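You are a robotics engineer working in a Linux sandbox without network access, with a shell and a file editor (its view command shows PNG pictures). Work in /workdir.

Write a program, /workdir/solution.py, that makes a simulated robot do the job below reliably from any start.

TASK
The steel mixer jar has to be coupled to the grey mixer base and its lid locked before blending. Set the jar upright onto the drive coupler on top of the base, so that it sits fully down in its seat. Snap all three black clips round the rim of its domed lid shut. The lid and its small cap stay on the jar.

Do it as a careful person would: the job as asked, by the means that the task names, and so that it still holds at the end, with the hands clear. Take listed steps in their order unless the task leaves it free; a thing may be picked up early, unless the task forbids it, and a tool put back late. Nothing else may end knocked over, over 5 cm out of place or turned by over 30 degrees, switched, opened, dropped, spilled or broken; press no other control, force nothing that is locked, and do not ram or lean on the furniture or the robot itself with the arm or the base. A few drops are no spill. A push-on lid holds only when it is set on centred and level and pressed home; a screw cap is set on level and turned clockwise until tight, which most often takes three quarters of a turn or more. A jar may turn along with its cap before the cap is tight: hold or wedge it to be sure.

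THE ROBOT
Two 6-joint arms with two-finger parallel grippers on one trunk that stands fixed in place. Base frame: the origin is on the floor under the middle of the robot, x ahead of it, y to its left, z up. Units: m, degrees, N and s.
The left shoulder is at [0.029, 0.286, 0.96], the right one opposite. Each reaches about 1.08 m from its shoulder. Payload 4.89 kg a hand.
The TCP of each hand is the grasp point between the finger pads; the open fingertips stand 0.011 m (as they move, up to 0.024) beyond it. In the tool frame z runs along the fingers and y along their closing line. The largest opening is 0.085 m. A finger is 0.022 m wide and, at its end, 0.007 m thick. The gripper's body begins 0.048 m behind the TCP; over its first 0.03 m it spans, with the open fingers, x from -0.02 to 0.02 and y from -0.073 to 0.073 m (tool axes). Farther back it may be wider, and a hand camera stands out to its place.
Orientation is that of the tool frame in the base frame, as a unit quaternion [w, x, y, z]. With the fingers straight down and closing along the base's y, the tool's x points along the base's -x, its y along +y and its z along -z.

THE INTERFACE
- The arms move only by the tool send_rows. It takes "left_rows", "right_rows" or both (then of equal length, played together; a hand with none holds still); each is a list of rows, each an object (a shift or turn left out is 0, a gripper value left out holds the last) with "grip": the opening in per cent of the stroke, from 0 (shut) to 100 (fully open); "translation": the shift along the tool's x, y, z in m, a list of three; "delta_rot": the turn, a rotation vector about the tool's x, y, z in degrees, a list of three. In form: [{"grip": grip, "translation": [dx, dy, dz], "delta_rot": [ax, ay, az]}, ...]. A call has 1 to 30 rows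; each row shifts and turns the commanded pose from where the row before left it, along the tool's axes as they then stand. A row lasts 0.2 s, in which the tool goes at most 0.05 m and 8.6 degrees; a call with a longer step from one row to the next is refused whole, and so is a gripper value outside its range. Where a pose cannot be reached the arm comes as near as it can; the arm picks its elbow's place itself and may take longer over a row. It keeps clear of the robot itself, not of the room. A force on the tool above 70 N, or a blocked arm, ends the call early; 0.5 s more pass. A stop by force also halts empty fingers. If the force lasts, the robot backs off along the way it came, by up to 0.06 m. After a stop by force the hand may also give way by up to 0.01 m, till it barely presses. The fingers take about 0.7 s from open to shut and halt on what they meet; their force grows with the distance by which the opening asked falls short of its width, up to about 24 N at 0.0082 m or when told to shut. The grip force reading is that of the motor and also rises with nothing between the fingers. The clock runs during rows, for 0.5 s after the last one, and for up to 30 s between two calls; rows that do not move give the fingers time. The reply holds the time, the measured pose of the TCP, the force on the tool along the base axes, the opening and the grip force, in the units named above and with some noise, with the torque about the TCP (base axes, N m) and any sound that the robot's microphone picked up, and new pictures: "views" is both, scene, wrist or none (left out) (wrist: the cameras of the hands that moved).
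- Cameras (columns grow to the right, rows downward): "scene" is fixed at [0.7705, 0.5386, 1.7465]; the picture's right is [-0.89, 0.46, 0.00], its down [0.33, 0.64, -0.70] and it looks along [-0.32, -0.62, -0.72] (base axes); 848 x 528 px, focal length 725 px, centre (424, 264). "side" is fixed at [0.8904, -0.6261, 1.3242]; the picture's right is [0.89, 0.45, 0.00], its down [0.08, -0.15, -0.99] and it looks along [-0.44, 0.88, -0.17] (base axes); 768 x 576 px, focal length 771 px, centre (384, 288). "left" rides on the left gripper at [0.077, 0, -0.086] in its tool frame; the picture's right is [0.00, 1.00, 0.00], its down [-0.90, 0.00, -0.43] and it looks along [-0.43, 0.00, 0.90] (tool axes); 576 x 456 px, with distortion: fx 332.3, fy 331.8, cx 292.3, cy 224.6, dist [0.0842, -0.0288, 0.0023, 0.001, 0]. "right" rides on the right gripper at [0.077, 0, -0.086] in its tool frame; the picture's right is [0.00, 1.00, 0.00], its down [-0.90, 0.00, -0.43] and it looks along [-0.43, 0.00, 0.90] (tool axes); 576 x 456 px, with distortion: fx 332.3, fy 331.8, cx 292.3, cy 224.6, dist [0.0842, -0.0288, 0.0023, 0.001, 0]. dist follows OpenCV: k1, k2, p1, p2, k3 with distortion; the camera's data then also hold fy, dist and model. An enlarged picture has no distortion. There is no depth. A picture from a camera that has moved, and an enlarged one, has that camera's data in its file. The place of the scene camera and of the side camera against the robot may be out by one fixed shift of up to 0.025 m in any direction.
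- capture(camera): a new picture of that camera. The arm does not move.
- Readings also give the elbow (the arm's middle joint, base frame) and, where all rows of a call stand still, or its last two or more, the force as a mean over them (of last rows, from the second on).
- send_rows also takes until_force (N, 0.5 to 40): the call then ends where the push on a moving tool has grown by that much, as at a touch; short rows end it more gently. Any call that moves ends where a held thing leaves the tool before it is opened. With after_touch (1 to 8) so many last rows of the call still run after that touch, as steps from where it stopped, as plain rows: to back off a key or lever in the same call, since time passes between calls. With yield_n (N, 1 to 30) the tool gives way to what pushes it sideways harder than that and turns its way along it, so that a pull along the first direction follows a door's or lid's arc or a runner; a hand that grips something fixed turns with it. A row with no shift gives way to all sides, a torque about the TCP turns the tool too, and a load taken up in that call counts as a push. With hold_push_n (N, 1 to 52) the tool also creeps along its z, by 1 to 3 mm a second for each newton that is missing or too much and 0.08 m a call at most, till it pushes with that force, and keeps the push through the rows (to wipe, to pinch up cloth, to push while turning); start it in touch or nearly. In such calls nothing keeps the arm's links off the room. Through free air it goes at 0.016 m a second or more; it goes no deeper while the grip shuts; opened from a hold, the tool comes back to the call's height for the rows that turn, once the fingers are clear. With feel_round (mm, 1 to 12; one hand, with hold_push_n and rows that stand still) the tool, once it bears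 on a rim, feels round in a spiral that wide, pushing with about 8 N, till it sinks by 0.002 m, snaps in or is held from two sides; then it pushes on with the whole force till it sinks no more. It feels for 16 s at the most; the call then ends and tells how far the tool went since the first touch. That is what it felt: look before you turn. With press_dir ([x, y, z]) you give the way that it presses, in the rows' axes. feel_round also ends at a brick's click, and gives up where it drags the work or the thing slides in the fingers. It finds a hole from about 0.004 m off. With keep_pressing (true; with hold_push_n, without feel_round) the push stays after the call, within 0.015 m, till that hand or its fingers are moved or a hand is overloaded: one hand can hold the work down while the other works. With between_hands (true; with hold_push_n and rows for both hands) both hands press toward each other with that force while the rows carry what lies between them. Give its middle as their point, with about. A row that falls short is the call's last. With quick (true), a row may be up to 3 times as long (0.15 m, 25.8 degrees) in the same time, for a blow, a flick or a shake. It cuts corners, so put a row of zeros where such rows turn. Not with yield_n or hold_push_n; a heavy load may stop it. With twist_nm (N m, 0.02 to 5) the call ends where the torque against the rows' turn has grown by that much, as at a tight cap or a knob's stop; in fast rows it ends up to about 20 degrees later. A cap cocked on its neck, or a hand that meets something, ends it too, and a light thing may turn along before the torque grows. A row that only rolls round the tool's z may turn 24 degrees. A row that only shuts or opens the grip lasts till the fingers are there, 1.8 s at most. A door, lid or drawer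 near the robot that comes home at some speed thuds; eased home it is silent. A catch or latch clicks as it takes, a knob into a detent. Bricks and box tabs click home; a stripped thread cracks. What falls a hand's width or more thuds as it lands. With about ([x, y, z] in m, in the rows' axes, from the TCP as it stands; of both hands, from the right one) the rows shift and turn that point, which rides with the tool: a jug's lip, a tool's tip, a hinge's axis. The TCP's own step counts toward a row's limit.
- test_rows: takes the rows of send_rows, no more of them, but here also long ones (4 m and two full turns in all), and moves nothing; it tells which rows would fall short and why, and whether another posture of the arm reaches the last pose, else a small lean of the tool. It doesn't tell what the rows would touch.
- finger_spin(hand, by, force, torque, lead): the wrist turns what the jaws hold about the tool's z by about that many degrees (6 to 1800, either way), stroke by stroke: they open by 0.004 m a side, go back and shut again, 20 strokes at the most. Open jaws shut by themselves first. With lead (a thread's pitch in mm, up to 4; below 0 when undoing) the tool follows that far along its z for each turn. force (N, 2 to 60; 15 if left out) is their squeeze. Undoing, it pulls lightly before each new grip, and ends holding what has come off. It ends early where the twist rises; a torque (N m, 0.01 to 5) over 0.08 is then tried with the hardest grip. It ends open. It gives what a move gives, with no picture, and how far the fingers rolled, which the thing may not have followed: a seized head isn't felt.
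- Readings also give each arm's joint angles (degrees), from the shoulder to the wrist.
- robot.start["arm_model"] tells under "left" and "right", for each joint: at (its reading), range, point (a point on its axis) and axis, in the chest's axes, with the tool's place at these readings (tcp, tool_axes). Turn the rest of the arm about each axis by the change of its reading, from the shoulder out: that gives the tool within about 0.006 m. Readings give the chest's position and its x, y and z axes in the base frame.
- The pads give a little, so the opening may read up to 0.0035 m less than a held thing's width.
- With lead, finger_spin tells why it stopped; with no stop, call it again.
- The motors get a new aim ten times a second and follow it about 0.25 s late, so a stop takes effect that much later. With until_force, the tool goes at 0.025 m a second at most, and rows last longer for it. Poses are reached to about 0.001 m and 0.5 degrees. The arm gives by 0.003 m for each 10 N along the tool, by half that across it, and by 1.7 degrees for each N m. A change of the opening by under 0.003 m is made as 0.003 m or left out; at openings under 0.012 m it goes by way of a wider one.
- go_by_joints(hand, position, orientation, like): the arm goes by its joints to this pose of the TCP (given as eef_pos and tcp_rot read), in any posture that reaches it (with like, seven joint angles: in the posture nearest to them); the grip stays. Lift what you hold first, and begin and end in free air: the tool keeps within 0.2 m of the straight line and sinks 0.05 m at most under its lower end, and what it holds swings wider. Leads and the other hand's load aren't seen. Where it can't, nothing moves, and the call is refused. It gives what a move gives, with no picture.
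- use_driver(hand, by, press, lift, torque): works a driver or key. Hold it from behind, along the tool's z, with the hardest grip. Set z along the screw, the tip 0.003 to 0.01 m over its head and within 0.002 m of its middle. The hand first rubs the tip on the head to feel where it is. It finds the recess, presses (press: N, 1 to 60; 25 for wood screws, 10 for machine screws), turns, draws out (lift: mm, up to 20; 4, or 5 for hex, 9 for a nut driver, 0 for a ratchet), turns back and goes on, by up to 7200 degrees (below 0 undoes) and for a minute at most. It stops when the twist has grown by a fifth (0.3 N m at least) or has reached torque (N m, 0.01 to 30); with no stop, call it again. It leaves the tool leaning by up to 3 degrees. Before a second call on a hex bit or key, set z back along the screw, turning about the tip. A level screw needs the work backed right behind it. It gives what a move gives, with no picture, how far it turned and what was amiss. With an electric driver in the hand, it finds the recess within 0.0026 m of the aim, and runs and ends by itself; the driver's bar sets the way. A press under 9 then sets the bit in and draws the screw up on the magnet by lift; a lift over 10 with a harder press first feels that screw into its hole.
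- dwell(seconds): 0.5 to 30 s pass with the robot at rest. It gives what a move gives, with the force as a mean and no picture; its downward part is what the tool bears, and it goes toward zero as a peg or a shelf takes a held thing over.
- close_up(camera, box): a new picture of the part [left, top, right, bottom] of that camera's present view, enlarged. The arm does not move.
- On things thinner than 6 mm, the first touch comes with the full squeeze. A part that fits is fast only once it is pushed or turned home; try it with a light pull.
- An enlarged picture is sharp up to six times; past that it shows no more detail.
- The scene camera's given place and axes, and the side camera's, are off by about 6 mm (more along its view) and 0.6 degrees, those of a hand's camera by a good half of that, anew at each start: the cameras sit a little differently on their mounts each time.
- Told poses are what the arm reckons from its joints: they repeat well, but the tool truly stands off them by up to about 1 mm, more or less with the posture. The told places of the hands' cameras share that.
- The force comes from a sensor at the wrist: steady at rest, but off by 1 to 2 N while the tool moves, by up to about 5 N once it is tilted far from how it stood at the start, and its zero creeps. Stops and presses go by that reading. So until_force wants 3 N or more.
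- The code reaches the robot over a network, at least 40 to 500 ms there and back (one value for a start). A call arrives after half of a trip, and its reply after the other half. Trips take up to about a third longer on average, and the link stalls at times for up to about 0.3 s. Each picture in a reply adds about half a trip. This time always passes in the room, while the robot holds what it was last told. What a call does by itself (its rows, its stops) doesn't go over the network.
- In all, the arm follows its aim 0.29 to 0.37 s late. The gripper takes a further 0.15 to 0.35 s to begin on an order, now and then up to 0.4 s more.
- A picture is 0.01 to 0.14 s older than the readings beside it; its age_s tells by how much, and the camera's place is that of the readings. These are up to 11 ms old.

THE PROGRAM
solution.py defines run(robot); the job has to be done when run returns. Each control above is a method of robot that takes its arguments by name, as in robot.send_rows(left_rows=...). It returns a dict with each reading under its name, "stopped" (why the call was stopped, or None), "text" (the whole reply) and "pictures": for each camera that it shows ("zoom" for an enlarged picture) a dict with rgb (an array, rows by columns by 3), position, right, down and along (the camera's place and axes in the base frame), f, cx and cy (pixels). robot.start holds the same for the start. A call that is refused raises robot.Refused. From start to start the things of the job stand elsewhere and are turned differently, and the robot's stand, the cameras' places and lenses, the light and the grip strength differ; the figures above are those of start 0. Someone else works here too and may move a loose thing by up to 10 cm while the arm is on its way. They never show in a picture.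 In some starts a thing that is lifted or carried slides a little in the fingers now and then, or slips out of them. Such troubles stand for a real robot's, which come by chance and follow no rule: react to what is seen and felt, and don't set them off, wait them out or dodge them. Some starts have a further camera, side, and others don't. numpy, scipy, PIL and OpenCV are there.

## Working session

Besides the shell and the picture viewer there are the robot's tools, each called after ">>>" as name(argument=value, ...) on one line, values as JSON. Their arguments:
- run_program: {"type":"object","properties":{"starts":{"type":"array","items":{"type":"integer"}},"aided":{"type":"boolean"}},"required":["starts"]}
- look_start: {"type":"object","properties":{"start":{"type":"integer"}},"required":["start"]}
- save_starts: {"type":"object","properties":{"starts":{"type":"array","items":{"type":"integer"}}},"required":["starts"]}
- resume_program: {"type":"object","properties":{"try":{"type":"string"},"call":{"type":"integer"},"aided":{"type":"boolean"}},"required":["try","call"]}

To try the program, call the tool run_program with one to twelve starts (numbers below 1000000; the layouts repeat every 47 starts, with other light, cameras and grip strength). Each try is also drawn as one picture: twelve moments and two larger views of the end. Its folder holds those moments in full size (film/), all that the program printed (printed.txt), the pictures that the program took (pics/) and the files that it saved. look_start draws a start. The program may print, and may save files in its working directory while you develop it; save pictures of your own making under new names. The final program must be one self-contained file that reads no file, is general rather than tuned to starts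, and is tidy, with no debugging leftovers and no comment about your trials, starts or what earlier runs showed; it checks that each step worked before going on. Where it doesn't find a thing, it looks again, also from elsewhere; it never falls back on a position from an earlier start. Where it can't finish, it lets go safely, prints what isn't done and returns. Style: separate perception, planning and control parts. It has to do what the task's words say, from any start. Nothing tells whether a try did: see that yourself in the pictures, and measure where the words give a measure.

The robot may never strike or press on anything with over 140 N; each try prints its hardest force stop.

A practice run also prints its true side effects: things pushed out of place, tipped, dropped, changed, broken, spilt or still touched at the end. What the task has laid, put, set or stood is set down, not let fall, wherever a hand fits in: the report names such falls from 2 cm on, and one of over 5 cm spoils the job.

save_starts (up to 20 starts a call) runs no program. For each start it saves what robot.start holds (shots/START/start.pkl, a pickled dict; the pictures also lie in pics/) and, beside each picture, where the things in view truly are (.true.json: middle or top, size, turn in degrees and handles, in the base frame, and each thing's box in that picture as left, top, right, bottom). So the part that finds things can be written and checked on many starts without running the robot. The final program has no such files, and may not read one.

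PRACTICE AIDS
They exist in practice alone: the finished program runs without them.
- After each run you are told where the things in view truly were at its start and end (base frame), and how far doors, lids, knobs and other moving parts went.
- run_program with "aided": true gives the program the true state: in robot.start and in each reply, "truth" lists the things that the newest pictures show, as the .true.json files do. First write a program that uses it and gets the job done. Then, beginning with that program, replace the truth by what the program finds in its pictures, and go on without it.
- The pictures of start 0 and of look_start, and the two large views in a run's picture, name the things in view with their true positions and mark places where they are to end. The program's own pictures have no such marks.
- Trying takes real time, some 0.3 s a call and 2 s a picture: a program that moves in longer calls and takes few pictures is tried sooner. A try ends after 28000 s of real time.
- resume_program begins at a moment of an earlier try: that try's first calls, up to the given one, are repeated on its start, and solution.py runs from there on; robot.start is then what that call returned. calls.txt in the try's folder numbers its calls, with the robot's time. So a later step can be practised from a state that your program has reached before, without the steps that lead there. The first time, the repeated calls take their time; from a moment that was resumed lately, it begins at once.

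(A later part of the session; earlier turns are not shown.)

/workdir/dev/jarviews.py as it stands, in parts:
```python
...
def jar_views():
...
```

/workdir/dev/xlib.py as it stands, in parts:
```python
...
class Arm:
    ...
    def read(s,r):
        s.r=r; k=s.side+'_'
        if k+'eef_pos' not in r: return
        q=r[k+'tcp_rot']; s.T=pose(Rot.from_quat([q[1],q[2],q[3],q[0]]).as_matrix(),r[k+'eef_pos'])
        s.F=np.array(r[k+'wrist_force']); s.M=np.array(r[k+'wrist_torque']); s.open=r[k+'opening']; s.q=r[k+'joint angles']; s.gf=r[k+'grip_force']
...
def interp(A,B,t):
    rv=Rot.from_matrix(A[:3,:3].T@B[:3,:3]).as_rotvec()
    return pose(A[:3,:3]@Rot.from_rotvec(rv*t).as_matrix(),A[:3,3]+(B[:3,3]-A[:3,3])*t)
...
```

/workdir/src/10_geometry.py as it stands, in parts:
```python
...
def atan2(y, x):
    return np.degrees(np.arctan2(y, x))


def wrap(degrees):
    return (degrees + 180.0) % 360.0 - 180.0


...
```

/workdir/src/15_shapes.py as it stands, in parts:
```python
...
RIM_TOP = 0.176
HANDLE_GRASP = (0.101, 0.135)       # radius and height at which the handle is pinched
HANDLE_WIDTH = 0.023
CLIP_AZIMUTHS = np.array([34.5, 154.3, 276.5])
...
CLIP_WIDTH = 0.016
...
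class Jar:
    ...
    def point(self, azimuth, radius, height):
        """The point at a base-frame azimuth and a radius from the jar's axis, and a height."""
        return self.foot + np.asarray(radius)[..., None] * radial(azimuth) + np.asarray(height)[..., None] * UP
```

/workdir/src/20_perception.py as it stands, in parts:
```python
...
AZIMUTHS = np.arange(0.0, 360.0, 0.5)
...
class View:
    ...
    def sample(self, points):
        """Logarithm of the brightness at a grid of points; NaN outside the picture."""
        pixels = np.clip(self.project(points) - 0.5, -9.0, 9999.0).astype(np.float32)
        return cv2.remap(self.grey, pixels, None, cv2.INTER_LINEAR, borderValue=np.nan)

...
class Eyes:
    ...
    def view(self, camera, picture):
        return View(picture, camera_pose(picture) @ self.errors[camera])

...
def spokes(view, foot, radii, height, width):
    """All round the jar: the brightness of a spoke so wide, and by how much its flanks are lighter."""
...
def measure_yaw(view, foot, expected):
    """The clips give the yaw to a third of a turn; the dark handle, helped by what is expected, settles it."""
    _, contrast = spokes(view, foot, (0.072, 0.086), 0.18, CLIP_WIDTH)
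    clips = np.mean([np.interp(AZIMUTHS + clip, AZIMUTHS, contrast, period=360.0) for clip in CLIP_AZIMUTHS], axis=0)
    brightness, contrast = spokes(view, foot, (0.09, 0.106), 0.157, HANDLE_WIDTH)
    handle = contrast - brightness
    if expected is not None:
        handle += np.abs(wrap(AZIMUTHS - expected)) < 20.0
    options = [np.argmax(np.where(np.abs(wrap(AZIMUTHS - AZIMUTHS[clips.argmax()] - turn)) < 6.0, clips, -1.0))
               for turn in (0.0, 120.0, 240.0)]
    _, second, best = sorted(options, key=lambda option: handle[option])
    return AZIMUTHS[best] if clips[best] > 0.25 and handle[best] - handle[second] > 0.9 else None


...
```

```bash
cd /workdir; cat src/40_control.py src/50_job.py
```

```text
# ---------------------------------------------------------------------------
# Control
# ---------------------------------------------------------------------------

ROWS_PER_CALL = 30
TOUCH_FORCE = 4.0
JAR_WEIGHT = (6.0, 14.0)        # what the forks should bear together
ABOVE_LIP = SEAT_DEPTH + 0.005  # heights of the jar's foot over the seat's floor while it is let down
PAST_LIP = SEAT_DEPTH - 0.002
PAST_TEETH = 0.0045


class Hands:
    """Moves the hands through poses and keeps their latest readings.

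    A stage maps each hand that takes part to its pose.
    """

    def __init__(self, robot):
        self.robot = robot
        self.pose, self.opening = {}, {}
        self.sounds = []
        self.note(robot.start)
        self.aim = dict(self.pose)

    def note(self, reply):
        for side in SIDES:
            if f"{side}_eef_pos" in reply:
                turn = Rotation.from_quat(np.roll(reply[f"{side}_tcp_rot"], -1)).as_matrix()
                self.pose[side] = make_pose(turn[:, 0], turn[:, 2], reply[f"{side}_eef_pos"])
                self.opening[side] = reply[f"{side}_opening"]
        if reply.get("heard"):
            self.sounds.append(str(reply["heard"]))
        return reply

    def follow(self, stages, step=0.04, **options):
        """Pass through the stages in rows of at most step; returns whether nothing stopped the hands."""
        sides = list(stages[0])
        path = [{side: self.aim[side] for side in sides}]
        for stage in stages:
            last = path[-1]
            count = max(steps_between(last[side], stage[side], step) for side in sides)
            path += [{side: blend(last[side], stage[side], (i + 1) / count) for side in sides} for i in range(count)]
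        for first in range(0, len(path) - 1, ROWS_PER_CALL):
            part = path[first:first + ROWS_PER_CALL + 1]
            rows = {f"{side}_rows": [{"translation": shift.tolist(), "delta_rot": turn.tolist()}
                                     for shift, turn in (relative(a[side], b[side]) for a, b in zip(part, part[1:]))]
                    for side in sides}
            if self.note(self.robot.send_rows(**rows, **options))["stopped"]:
                self.aim.update({side: self.pose[side] for side in sides})
                return False
            self.aim.update(part[-1])
        return True

    def reach(self, stages, step=0.04, **options):
        """Follow stages that end in free air, and make good what is missing; returns whether the hands got there."""
        for _ in range(3):
            if not self.follow(stages, step, **options):
                return False
            stages = stages[-1:]
            missed = [side for side, goal in stages[0].items() if steps_between(self.pose[side], goal, 0.0015, 0.7) > 1]
            if not missed:
                return True
            self.aim.update({side: self.pose[side] for side in missed})
        return False

    def grip(self, side, opening):
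        """Ask for an opening; returns the one that the fingers stop at."""
        self.note(self.robot.send_rows(**{f"{side}_rows": [{"grip": 100.0 * opening / OPEN_WIDTH}]}))
        return self.opening[side]

    def feel(self):
        """Force and torque (six numbers) on each hand at rest."""
        reply = self.note(self.robot.dwell(seconds=0.5))
        return {side: np.concatenate([reply.get(f"{side}_mean force", reply[f"{side}_wrist_force"]),
                                      reply[f"{side}_wrist_torque"]]) for side in SIDES}

    def change_since(self, before, point):
        """What has come to act on both hands together since an earlier feel: force, and moment about a point."""
        now = self.feel()
        changes = [(now[side] - before[side], self.pose[side][:3, 3] - point) for side in SIDES]
        return (sum(change[:3] for change, _ in changes),
                sum(change[3:] + np.cross(lever, change[:3]) for change, lever in changes))


class Forks:
    """Both open hands, moved as one under the jar's rim. Their place is that of the foot of a jar hanging on them."""

    def __init__(self, hands, foot, azimuth):
        self.hands = hands
        self.home = (foot, azimuth)
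        self.foot, self.azimuth = foot - FORK_DROP * UP, azimuth
        self.weight = None      # till the forks have been raised

    def move(self, foot, azimuth=None, step=0.021, gap=FORK_PLAY):
        azimuth = self.azimuth if azimuth is None else azimuth
        way = fork_way((self.foot, foot), (self.azimuth, azimuth), gap)
        self.foot, self.azimuth = foot, azimuth
        return self.hands.follow(way, step)

    def take_up(self):
        """Slide under the rim and raise it a little; returns whether both forks bear their share of the jar."""
        if not self.hands.reach([fork_poses(self.foot, self.azimuth, 0.006)], until_force=TOUCH_FORCE):
            return False
        free = self.hands.feel()
        if not self.hands.follow([fork_poses(self.foot, self.azimuth)], 0.003, until_force=2.5 * TOUCH_FORCE):
            return False
        self.weight = 0.0
        self.move(self.home[0] + 0.01 * UP, step=0.003)
        laden = self.hands.feel()
        shares = [free[side][2] - laden[side][2] for side in SIDES]
        self.weight = sum(shares)
        return JAR_WEIGHT[0] < self.weight < JAR_WEIGHT[1] and min(shares) > 0.2 * self.weight

    def bear(self, foot, azimuth=None):
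        """Carry the jar there; returns whether the forks still have its weight."""
        before = self.hands.feel()
        return self.move(foot, azimuth) and abs(self.hands.change_since(before, foot)[0][2]) < self.weight / 2

    def let_in(self, seat, twist_range):
        """Lower the jar past the seat's lip and the coupler's teeth; returns whether it then stands on the floor."""
        search, azimuth = SeatSearch(), self.azimuth
        for _ in range(16):
            spot = seat + search.best()
            self.move(spot + ABOVE_LIP * UP, azimuth, 0.005)
            hanging = self.hands.feel()
            support, moment = self.lower(spot + PAST_LIP * UP, hanging)
            if support > 0.45:
                search.missed(np.cross(UP, moment))
                self.move(spot + ABOVE_LIP * UP, step=0.003)
                continue
            for _ in range(8):
                if self.lower(spot + PAST_TEETH * UP, hanging)[0] < 0.6:
                    self.move(self.foot, azimuth, 0.003)
                    return self.lower(spot - FORK_DROP * UP, hanging)[0] > 0.6
                self.ratchet(spot, twist_range)
            return False
        return False

    def lower(self, foot, hanging):
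        """Go down gently; returns the share of the weight that something else has taken, and its moment."""
        self.move(foot, step=0.002)
        force, moment = self.hands.change_since(hanging, foot)
        return force[2] / self.weight, moment

    def ratchet(self, spot, twist_range):
        """With the teeth tip on tip, turn the jar back while both couplers follow, and forward while lifted off."""
        self.move(self.foot, twist_range[0], 0.003, gap=-0.0015)
        self.move(self.foot, step=0.003)
        self.move(spot + PAST_LIP * UP, step=0.003)
        self.move(self.foot, twist_range[1], 0.003)

    def put_back(self, height):
        """Set the jar down where it was taken up; away from there, the way leads over the given height."""
        foot, azimuth = self.home
        if self.weight is None:
            return
        if np.linalg.norm(self.foot[:2] - foot[:2]) > 0:
            self.move(np.append(self.foot[:2], height), step=0.005)
            self.move(np.append(foot[:2], height), azimuth)
        if self.foot[2] > foot[2] + 0.01:
            self.move(foot + 0.01 * UP)
        self.move(foot - FORK_DROP * UP, step=0.002)

    def draw_out(self, stand_off):
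        foot = self.foot + FORK_DROP * UP
        self.hands.follow([fork_stand_off(foot, self.azimuth, 0.0)], 0.01)
        self.hands.follow([fork_stand_off(foot, self.azimuth, stand_off)], 0.03)


# ---------------------------------------------------------------------------
# The job
# ---------------------------------------------------------------------------

# Directions to look from: tilt from straight down, azimuth from the arm's own side, and roll of the wrist.
SEAT_VIEWS = ((20.0, 0.0, 0.0), (35.0, -60.0, -90.0), (20.0, 0.0, -170.0), (35.0, 60.0, 90.0))
JAR_VIEWS = ((0.0, 0.0, 0.0), (18.0, 0.0, 0.0), (15.0, -70.0, -60.0), (15.0, 70.0, 60.0))
# Hand, and middle of its view, for looking about.
SURVEY_SPOTS = (("left", 0.55, 0.05), ("right", 0.45, -0.2), ("left", 0.5, 0.3), ("left", 0.75, 0.15),
                ("right", 0.7, -0.25))
ROUNDS = 12


class Job:
    """The steps of the task, each checked before the next."""

    def __init__(self, robot):
        self.hands = Hands(robot)
        self.eyes = Eyes(robot, self.hands.pose)
        self.plan = Planner(robot.start, self.eyes.mounts)
        self.looker = None      # the hand whose camera has been calibrated on the seat
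        self.doubted = None     # the jar's foot when an approach was last broken off
        self.seated = False

    def work(self):
        self.find_seat()
        for _ in range(ROUNDS):
            jar = self.find_jar()
            self.seated = is_seated(jar, self.plan.seat)
            if not (self.seated and all(self.plan.press_clip(jar, clip) for clip in CLIPS)):
                self.move_jar(jar)
            elif self.shut_clips(jar):
                return
        raise Unfinished("repeated attempts did not get there")

    def undone(self):
        return ("" if self.seated else "the jar is not in its seat, and ") + "the clips are not all shut"

    # Getting about

    def travel(self, side, goal):
        for _ in range(2):
            path = self.plan.transit(side, self.hands.pose, self.hands.opening, goal)
            if path is None:
                raise Unfinished(f"the {side} arm has no clear way")
            if self.hands.reach([{side: pose} for pose in path]):
                return
        raise Unfinished(f"the {side} arm was held up")

    def park(self, side):
        if steps_between(self.hands.pose[side], self.plan.park(side), 0.01) > 1:
            self.travel(side, self.plan.park(side))

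    def bring(self, goals, opening):
        """Bring the hands to their goals one by one, with a hand that has none out of the way."""
        for side in set(SIDES) - set(goals):
            self.park(side)
        for side, goal in goals.items():
            if abs(self.hands.opening[side] - opening) > 0.004:
                self.hands.grip(side, opening)
            self.travel(side, goal)

    def look_down(self, side, target, distance, radius, *direction):
        """A view of so much around the target, or None if the arm cannot get its camera there."""
        pose = self.plan.viewpoint(side, target, distance, *direction)
        if pose is None:
            return None
        self.bring({side: pose}, OPEN_WIDTH)
        return self.eyes.zoom(side, self.hands.pose[side], target, radius)

    # Finding things

    def surveys(self):
        """Wide views of the counter, one after another."""
        yield self.eyes.look("scene")
        for side in SIDES:
            self.park(side)
        yield self.eyes.look("scene")
        for side, x, y in SURVEY_SPOTS:
            view = self.look_down(side, np.array([x, y, COUNTER_HEIGHT + SEAT_HEIGHT]), 0.48, 1.0, 10.0)
            if view:
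                yield view

    def find_seat(self):
        """Measure the seat from several sides, which also shows how the looking camera sits on its mount."""
        for survey in self.surveys():
            rough = spot_seat(survey)
            if rough is None:
                continue
            self.plan.seat, self.plan.jar = rough, self.plan.jar or spot_jar(survey, rough)
            side, sightings = "left" if rough[1] >= 0 else "right", []
            self.eyes.errors[side] = np.eye(4)
            for direction in SEAT_VIEWS:
                view = self.look_down(side, self.plan.seat, 0.28, 0.08 if sightings else 0.13, *direction)
                seen = view and measure_seat(view, self.plan.seat)
                if seen is not None:
                    self.plan.seat = seen
                    sightings.append((view.pose, seen))
                elif view and not sightings:
                    break
            if len(sightings) >= 3:
                seat, self.eyes.errors[side] = calibrate(sightings)
                self.looker = side
                self.plan.set_seat(seat)
                return
        raise Unfinished("the base's seat was not found")

    def look_at_jar(self, rough, directions=JAR_VIEWS):
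        """The jar as measured from above near where it is thought to be, and the view that showed it."""
        self.plan.jar, misses = rough, 0
        for direction in (directions[0], *directions):
            aim = self.plan.jar
            view = self.look_down(self.looker, aim.foot + RIM_TOP * UP, 0.3, 0.14, *direction)
            jar = view and measure_jar(view, Jar(aim.foot, rough.yaw))
            if jar:
                self.plan.jar = jar
                if jar.yaw is not None and np.linalg.norm(jar.foot - aim.foot) < 0.025:
                    return jar, view
            elif view and (misses := misses + 1) == 3:
                break
        return None, None

    def find_jar(self):
        """Look where the jar is expected; if it is not there, look about."""
        jar = self.plan.jar and self.look_at_jar(self.plan.jar)[0]
        if jar:
            return jar
        for survey in self.surveys():
            rough = spot_jar(survey, self.plan.seat)
            jar = rough and self.look_at_jar(rough)[0]
            if jar:
                return jar
        raise Unfinished("the jar was not found standing upright")

    def close_in(self, jar, stages):
        """Go gently through the stages while the hands' cameras show the jar where it was; else go back.

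        A jar that they doubted before, and that has been measured in the same place since, is taken on trust.
        """
        trusted = self.doubted is not None and np.linalg.norm(jar.foot - self.doubted) < 0.003
        self.doubted = None
        for stage in stages:
            if not (self.hands.reach([stage], until_force=TOUCH_FORCE)
                    and (trusted or any(jar_in_place(self.eyes.look(side), jar) for side in stage))):
                self.hands.follow(stages[:1], 0.02)
                self.doubted, self.plan.jar = jar.foot, Jar(jar.foot)
                return False
        return True

    # Seating the jar

    def move_jar(self, jar):
        """Carry the jar into its seat, or else turn it so that it can be carried."""
        carry = self.plan.carries(jar.foot)(jar.yaw)
        swing = None if carry else self.plan.swing(jar)
        if carry:
            self.carry_jar(jar, carry)
        elif swing:
            self.turn_jar(jar, swing)
        else:
            raise Unfinished("the jar stands where the hands cannot take it")

    def turn_jar(self, jar, swing):
        side, poses = swing.side, swing.poses
        stages = [{side: backed(poses[0], distance)} for distance in (STAND_OFF, 0.1)]
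        self.bring(stages[0], PINCH_OPENING)
        if not self.close_in(jar, stages):
            return
        self.plan.jar = Jar(jar.foot)
        try:
            if (self.hands.reach([{side: poses[0]}], until_force=TOUCH_FORCE)
                    and abs(self.hands.grip(side, 0.0) - HANDLE_WIDTH) < 0.005
                    and self.hands.follow([{side: pose} for pose in poses])):
                self.plan.jar = swing.result
        finally:
            self.hands.grip(side, PINCH_OPENING)
            self.hands.follow([{side: backed(self.hands.aim[side], STAND_OFF)}], 0.03)

    def carry_jar(self, jar, carry):
        """Fork the jar, carry it over and let it into its seat; if it will not go in, put it back."""
        seat, height = self.plan.seat, self.plan.seat[2] + CARRY_HEIGHT
        stages = [fork_stand_off(jar.foot, carry.take, distance)
                  for distance in (STAND_OFF, 0.07, STAND_OFF_ON_BASE) if distance <= carry.stand_off]
        self.bring(stages[0], OPEN_WIDTH)
        if not self.close_in(jar, stages):
            return
        forks, arrived, placed = Forks(self.hands, jar.foot, carry.take), False, False
        try:
            arrived = (forks.take_up() and forks.bear(np.append(jar.foot[:2], height))
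                       and forks.bear(np.append(seat[:2], height), carry.put))
            placed = arrived and forks.let_in(seat, self.plan.twist_range(carry.put))
        finally:
            if not placed:
                forks.put_back(height)
            forks.draw_out(STAND_OFF_ON_BASE if placed else carry.stand_off)
        if placed:
            self.plan.jar = Jar(seat, jar.yaw + carry.put - carry.take)
        elif arrived and self.plan.on_counter(jar.foot):
            self.find_seat()

    # Shutting the clips

    def shut_clips(self, jar):
        """Press each clip till it has clicked and lies flat; returns whether all do, with the jar still seated."""
        shut = set()
        for attempt in range(3):
            shut |= {clip for clip in CLIPS if clip not in shut and self.press_clip(jar, clip, 0.0015 * attempt)}
            jar, view = self.look_at_jar(jar, JAR_VIEWS[attempt:])
            if jar is None or not is_seated(jar, self.plan.seat):
                return False
            standing = open_clips(view, jar)
            shut -= standing
            if len(shut) == len(CLIPS):
                break
        return not standing

    def press_clip(self, jar, clip, depth):
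        """Swing a clip down and press it home; returns whether it was heard to click."""
        press = self.plan.press_clip(jar, clip, depth)
        if press is None:
            return False
        side, stroke = press
        self.bring({side: stroke[0]}, 0.0)
        self.hands.sounds.clear()
        try:
            self.hands.follow([{side: pose} for pose in stroke[:-2]], 0.005)
        finally:
            self.hands.follow([{side: pose} for pose in stroke[-2:]], 0.01)
        return any("click" in sound for sound in self.hands.sounds)


def run(robot):
    job = Job(robot)
    try:
        job.work()
    except (Unfinished, robot.Refused) as trouble:
        print(f"Not done: {job.undone()} ({trouble}).")
    for side in SIDES:
        try:
            job.park(side)
        except (Unfinished, robot.Refused) as trouble:
            print(f"The {side} hand stays where it is ({trouble}).")
```

```bash
cd /workdir; cat dev/t17.py dev/jarviews.py dev/recs.py dev/spy.py dev/mk.sh dev/build.sh
```

```text
import pickle,numpy as np
np.set_printoptions(precision=2,suppress=True,linewidth=170)
rows=pickle.load(open('yawrows.pkl','rb')); X=np.array([r[2] for r in rows]); base=np.array([r[1] for r in rows]); print(len(X))
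print('real bright',np.percentile(X[:,0,0],[0,10,50,90,100]),'false',np.percentile(X[:,1:,0],[0,10,20,50,90,100]))
V={'old':lambda x:x[...,1:3].mean(-1)-x[...,0],
'min2':lambda x:x[...,1:3].min(-1)-np.maximum(x[...,0],0),
'min3':lambda x:np.maximum(x[...,1:4].min(-1),0)-np.maximum(x[...,0],0),
'min3b':lambda x:np.maximum(x[...,1:4].min(-1),0)-np.maximum(x[...,0],-0.3),
'mean3':lambda x:np.clip(x[...,1:4],0,0.8).mean(-1)-np.maximum(x[...,0],-0.3),
'mean2':lambda x:x[...,1:3].mean(-1)-np.maximum(x[...,0],-0.3),
}
for k,f in V.items():
    s=f(X); m=s[:,0]-s[:,1:].max(1); print(k,np.sort(m[~base])[:8],np.sort(m[base])[:5], 'false max',s[:,1:].max().round(2),'real min',np.sort(s[:,0])[:4])
from recs import *
import re
def jar_views():
    for d in sorted(glob.glob('/workdir/runs/0*')):
        n=os.path.basename(d)
        if int(n[:3])<14 or not os.path.exists(d+'/rec.pkl'): continue
        R=[r for r in pickle.load(open(d+'/rec.pkl','rb')) if r['tag']=='jar']
        if R and R[0]['truth']: js=[true_jar(r['truth']) for r in R]
        else:
            js=[]
            for m in re.finditer(r'measure_jar [\d.]+ (?:\[([^\]]*)\] (\S+?);|None;)',open(d+'/printed.txt').read()):
                js.append(m.group(1) and Jar(np.array(m.group(1).split(),float)/1000,None if m.group(2)=='None' else float(m.group(2))))
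            for i in range(len(js)-2,-1,-1):
                if js[i] and js[i].yaw is None and js[i+1]: js[i]=Jar(js[i].foot,js[i+1].yaw)
        for r,j in zip(R,js):
            if j and j.yaw is not None:
                v=View(r['picture'],r['pose']); f,_=match_edges(v,JAR_EDGES,j.foot,0.02,np.linspace(-0.015,0.015,7)); f,_=fit_edges(v,RIM_EDGES,f)
                yield n,v,Jar(f,j.yaw)
if __name__=='__main__':
    rows=[]
    for n,v,j in jar_views():
        def band(radii,h,lo,hi,yaw):
            return np.nanmean(v.sample(j.foot+h*UP+np.linspace(*radii,12)[:,None,None]*radial(yaw)+np.linspace(lo,hi,12)[None,:,None]*radial(yaw+90.)))
        gasket=np.median(v.sample(j.point(AZIMUTHS[:,None],np.array([0.071]),0.178)))
        out=[]
        for t in (0.,120.,240.):
            y=j.yaw+t; c=band((0.09,0.106),0.157,-0.0102,0.0102,y); l=band((0.09,0.106),0.157,0.0138,0.02,y); r=band((0.09,0.106),0.157,-0.0138,-0.02,y); e=band((0.115,0.122),0.157,-0.01,0.01,y)
            out.append([c-gasket,l-c,r-c,e-c])
        rows.append((n,j.foot[2]>1,np.array(out)))
    pickle.dump(rows,open('/workdir/dev/yawrows.pkl','wb'))
import pickle,glob,sys,os,numpy as np,cv2
sys.path.insert(0,'/workdir')
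src=''.join(open(f).read() for f in sorted(glob.glob('/workdir/src/[0-9]*.py')))
exec(compile(src,'src','exec'),globals())
np.set_printoptions(precision=4,suppress=True,linewidth=170)
def thing(tr,name): return [t for t in tr or [] if t['name']==name]
def true_jar(tr):
    l=thing(tr,'domed lid')
    return Jar(np.array(l[0]['centre'])-0.211*UP,l[0]['yaw']) if l else None
def runs(pat='0[1-9][0-9]_*',least=14):
    for d in sorted(glob.glob('/workdir/runs/'+pat)):
        if int(os.path.basename(d)[:3])>=least and os.path.exists(d+'/rec.pkl'):
            R=pickle.load(open(d+'/rec.pkl','rb'))
            if R and R[0].get('truth'): yield os.path.basename(d),R
def sheet(ims,cols,w,path='/workdir/dev/a.png'):
    ims=[np.ascontiguousarray(i if i.ndim==3 else np.dstack([i]*3)).astype(np.uint8) for i in ims]
    ims=[cv2.resize(i,(w,int(i.shape[0]*w/i.shape[1])),interpolation=cv2.INTER_AREA) for i in ims]
    h=max(i.shape[0] for i in ims); rows=-(-len(ims)//cols)
    S=np.zeros((rows*h,cols*w,3),np.uint8)
    for k,i in enumerate(ims): S[k//cols*h:k//cols*h+i.shape[0],k%cols*w:k%cols*w+w]=i
    cv2.imwrite(path,S[...,::-1])
import json
def shots():
    for k in range(47):
        p=f'/workdir/shots/{k}/start.pkl'
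        if os.path.exists(p):
            s=pickle.load(open(p,'rb')); t=json.load(open(f'/workdir/shots/{k}/pics/000_scene.true.json'))
            yield k,s,(t if isinstance(t,list) else t.get('things',t))
def rect(view,c,half,n=160):
    a=np.linspace(half,-half,n); P=c+np.stack([*np.meshgrid(a,a,indexing='ij'),np.zeros((n,n))],-1)
    return cv2.remap(np.asarray(view.picture['rgb']),(view.project(P)-0.5).astype(np.float32),None,cv2.INTER_LINEAR)


import pickle as _pickle, traceback as _tb
np.set_printoptions(precision=4, suppress=True, linewidth=170)
def thing(tr,name): return [t for t in tr or [] if t['name']==name]
class Spy:
    def __init__(s,robot): s.r=robot; s.start=robot.start; s.Refused=robot.Refused; s.last=robot.start; s.truth=robot.start.get('truth')
    def __getattr__(s,k):
        f=getattr(s.r,k)
        def g(**kw):
            r=f(**kw); s.last=r
            if r.get('pictures'): s.truth=r.get('truth')
            if r.get('stopped') or r.get('heard') not in (None,'click'): print('   !',k,r.get('time_s'),r.get('stopped'),r.get('heard'))
            return r
        return g
REC=[]; G={}
def true_jar(tr):
    l=thing(tr,'domed lid')
    return Jar(np.array(l[0]['centre'])-0.211*UP,l[0]['yaw']) if l else None
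def record(tag,view,**kw):
    REC.append(dict(tag=tag,picture=view.picture,pose=view.pose,truth=G['spy'].truth,seat=G.get('seat'),**kw))
def trace(cls,name,fmt=None):
    f=getattr(cls,name) if cls else globals()[name]
    def g(*a,**k):
        r=f(*a,**k)
        try:
            t=fmt(a,r) if fmt else ''
            if t is not None: print(name,t,end='; ')
        except Exception as e: print(name,'trace',e)
        return r
    setattr(cls,name,g) if cls else globals().__setitem__(name,g)
def sh(j): return None if not j else '%s %s'%((j.foot*1000).round(1),None if j.yaw is None else round(float(wrap(j.yaw)),1))
_me=match_edges
def match_edges(*a):
    r=_me(*a); G['m']=r; return r
trace(Job,'turn_jar',lambda a,r:'%s %.0f'%(a[2].side,a[2].result.yaw-a[1].yaw))
trace(Forks,'take_up',lambda a,r:'%s %s %s'%(a[0].azimuth,r,a[0].weight and round(a[0].weight,1)))
trace(Forks,'bear',lambda a,r:None if r else 'LOST')
trace(Forks,'ratchet',lambda a,r:'')
trace(Forks,'put_back',lambda a,r:'')
trace(Forks,'let_in',lambda a,r:'%s %s'%(r,((a[0].foot-a[1])*1000)[:2]))
trace(Job,'press_clip',lambda a,r:None if r else (a[2],r))
trace(SeatSearch,'missed',lambda a,r:'%.0f'%atan2(a[1][1],a[1][0]))
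trace(None,'spot_seat',lambda a,r:record('survey',a[0]) or '%.2f'%G['m'][1])
trace(None,'spot_jar',lambda a,r:sh(r) or 'NONE')
trace(None,'measure_seat',lambda a,r:record('seat',a[0]) or (None if r is not None else 'NONE'))
trace(None,'calibrate',lambda a,r:'%s'%(r[0]*1000).round(1))
trace(None,'measure_jar',lambda a,r:record('jar',a[0]) or '%.2f %s'%(G['m'][1],sh(r)))
trace(None,'jar_in_place',lambda a,r:record('place',a[0],jar=(a[1].foot,a[1].yaw),m=G['m']) or (None if r else 'NO %.2f %s'%(G['m'][1],((G['m'][0]-a[1].foot)*1000).round())))
trace(None,'open_clips',lambda a,r:r)
_run=run
def run(robot):
    spy=G['spy']=Spy(robot)
    s=thing(spy.truth,'mixer jar seat'); G['seat']=np.array(s[0]['top']) if s else None
    try: _run(spy)
    finally: _pickle.dump(REC,open('rec.pkl','wb'))
#!/bin/bash
cd /workdir; cat src/[0-9]*.py dev/spy.py "$@" > solution.py; python3 -c "import solution"
#!/bin/bash
cd /workdir; cat src/[0-9]*.py "$@" > solution.py
```

```bash
cd /workdir; python3 - <<'E'
p='src/20_perception.py'; s=open(p).read()
old=s[s.index("    brightness, contrast = spokes(view, foot, (0.09, 0.106), 0.157, HANDLE_WIDTH)"):s.index("    options = [np.argmax")]
new='''    brightness, contrast = spokes(view, foot, (0.09, 0.106), 0.157, HANDLE_WIDTH)
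    gasket = np.nanmedian(view.sample(Jar(foot).point(AZIMUTHS[:, None], *GASKET)))
    handle = contrast - np.maximum(brightness - gasket, -0.3)
    if expected is not None:
        handle += 0.6 * (np.abs(wrap(AZIMUTHS - expected)) < 20.0)
'''
s=s.replace(old,new).replace("handle[best] - handle[second] > 0.9","handle[best] - handle[second] > 0.5")
s=s.replace('''the dark handle, helped by what is expected, settles it."""''','''the handle, as black as the gasket, and what is expected settle it."""''')
open(p,'w').write(s)
p='src/15_shapes.py'; s=open(p).read()
s=s.replace("HANDLE_GRASP = (0.101, 0.135)       # radius and height at which the handle is pinched\n","GASKET = (0.071, 0.178)             # radius and height of the black ring round the dome\nHANDLE_GRASP = (0.101, 0.135)       # radius and height at which the handle is pinched\n")
open(p,'w').write(s)
E
cat > dev/t18.py <<'E'
from jarviews import *
import recs
out=[]
for n,v,j in jar_views():
    foot=j.foot
    res=[]
    for hi in (2.2,1.75):
        line=v.sample(Jar(foot).point(AZIMUTHS[:,None],np.linspace(0.09,0.106,12),0.157)).mean(1); line=np.nan_to_num(line,nan=v.grey.min())
        apart=np.abs(wrap(AZIMUTHS[:,None]-AZIMUTHS))/atan2(HANDLE_WIDTH/2,0.098)
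        sp,fl=(b@line/b.sum(1) for b in (apart<0.9,(apart>1.2)&(apart<hi)))
        g=np.nanmedian(v.sample(Jar(foot).point(AZIMUTHS[:,None],*GASKET)))
        h=fl-sp-np.maximum(sp-g,-0.3)
        s=[np.interp(j.yaw+t,AZIMUTHS,h,period=360) for t in (0,120,240)]
        res.append(s[0]-max(s[1:]))
    y=measure_yaw(v,foot,None)
    out.append((res[0],res[1],n,None if y is None else round(float(wrap(y-j.yaw)),1)))
for o in sorted(out)[:10]: print(o)
print(len(out),[o for o in out if o[3] is None or abs(o[3])>2])
E
cd dev; python3 t18.py; awk 'length>120{print FILENAME": "FNR}' ../src/*.py
```

```text
(np.float64(0.6980316866361176), np.float64(0.9812807137625557), '015_start8', 0.0)
(np.float64(0.7089384225698625), np.float64(0.721494184221541), '017_start17', -0.5)
(np.float64(0.748243185190054), np.float64(0.8683370862688342), '016_start13', 1.0)
(np.float64(0.9629758365337671), np.float64(0.9282685470581058), '017_start17', None)
(np.float64(0.9801508742112377), np.float64(1.1965877423967637), '014_start2', -0.5)
(np.float64(1.0086829669658943), np.float64(1.0363402557373043), '017_start17', -0.5)
(np.float64(1.0272636589637163), np.float64(1.0399275316510874), '017_start17', 0.0)
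(np.float64(1.0346136269202597), np.float64(0.9897300665719169), '015_start7', -0.5)
(np.float64(1.082881645789513), np.float64(1.0916424124581479), '017_start17', 0.0)
(np.float64(1.0842012258676392), np.float64(1.0559937613351014), '014_start6', 0.0)
79 [(np.float64(0.9629758365337671), np.float64(0.9282685470581058), '017_start17', None)]
../src/20_perception.py: 170
```

```bash
cd /workdir; cat > dev/t19.py <<'E'
from jarviews import *
for n,v,j in jar_views():
    if n!='017_start17': continue
    foot=j.foot
    _, contrast = spokes(v, foot, (0.072, 0.086), 0.18, CLIP_WIDTH)
    clips = np.mean([np.interp(AZIMUTHS + clip, AZIMUTHS, contrast, period=360.0) for clip in CLIP_AZIMUTHS], axis=0)
    brightness, contrast = spokes(v, foot, (0.09, 0.106), 0.157, HANDLE_WIDTH)
    gasket = np.nanmedian(v.sample(Jar(foot).point(AZIMUTHS[:, None], *GASKET)))
    handle = contrast - np.maximum(brightness - gasket, -0.3)
    options = [np.argmax(np.where(np.abs(wrap(AZIMUTHS - AZIMUTHS[clips.argmax()] - turn)) < 6.0, clips, -1.0)) for turn in (0.0, 120.0, 240.0)]
    print(j.yaw,AZIMUTHS[options],clips[options],handle[options],measure_yaw(v,foot,None))
E
cd dev; python3 t19.py
```

```text
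70.0 [ 69.5 189.  310.5] [0.986  0.8566 0.9059] [ 1.2222  0.2459 -0.4428] 69.5
70.0 [ 69.5 188.5 310. ] [0.9884 0.8109 0.8736] [ 1.1823  0.4748 -0.4404] 69.5
70.0 [307.5  67.5 185.5] [0.5811 0.4935 0.4181] [-0.587   0.5818  0.2372] None
70.0 [189.  309.5  70. ] [0.9989 0.9088 0.8168] [ 0.3301 -0.424   1.3429] 70.0
45.5 [ 45.5 165.5 286.5] [0.9952 0.8048 0.8958] [ 1.0989  0.0717 -0.4795] 45.5
35.5 [ 35.5 157.  275. ] [0.8312 0.6329 0.7778] [ 1.4616 -0.5346 -0.3968] 35.5
35.0 [ 35.  155.5 275.5] [0.832  0.6812 0.7004] [ 1.448  -0.5446 -0.4107] 35.0
```

```bash
cd /workdir; sed -i 's|"""The clips give the yaw to a third of a turn; the handle, as black as the gasket, and what is expected settle it."""|"""The clips give the yaw to a third of a turn; the black handle, helped by what is expected, settles it."""|' src/20_perception.py; awk 'length>120{print FILENAME": "FNR}' src/*.py; bash dev/mk.sh
```

```text
(no output)
```

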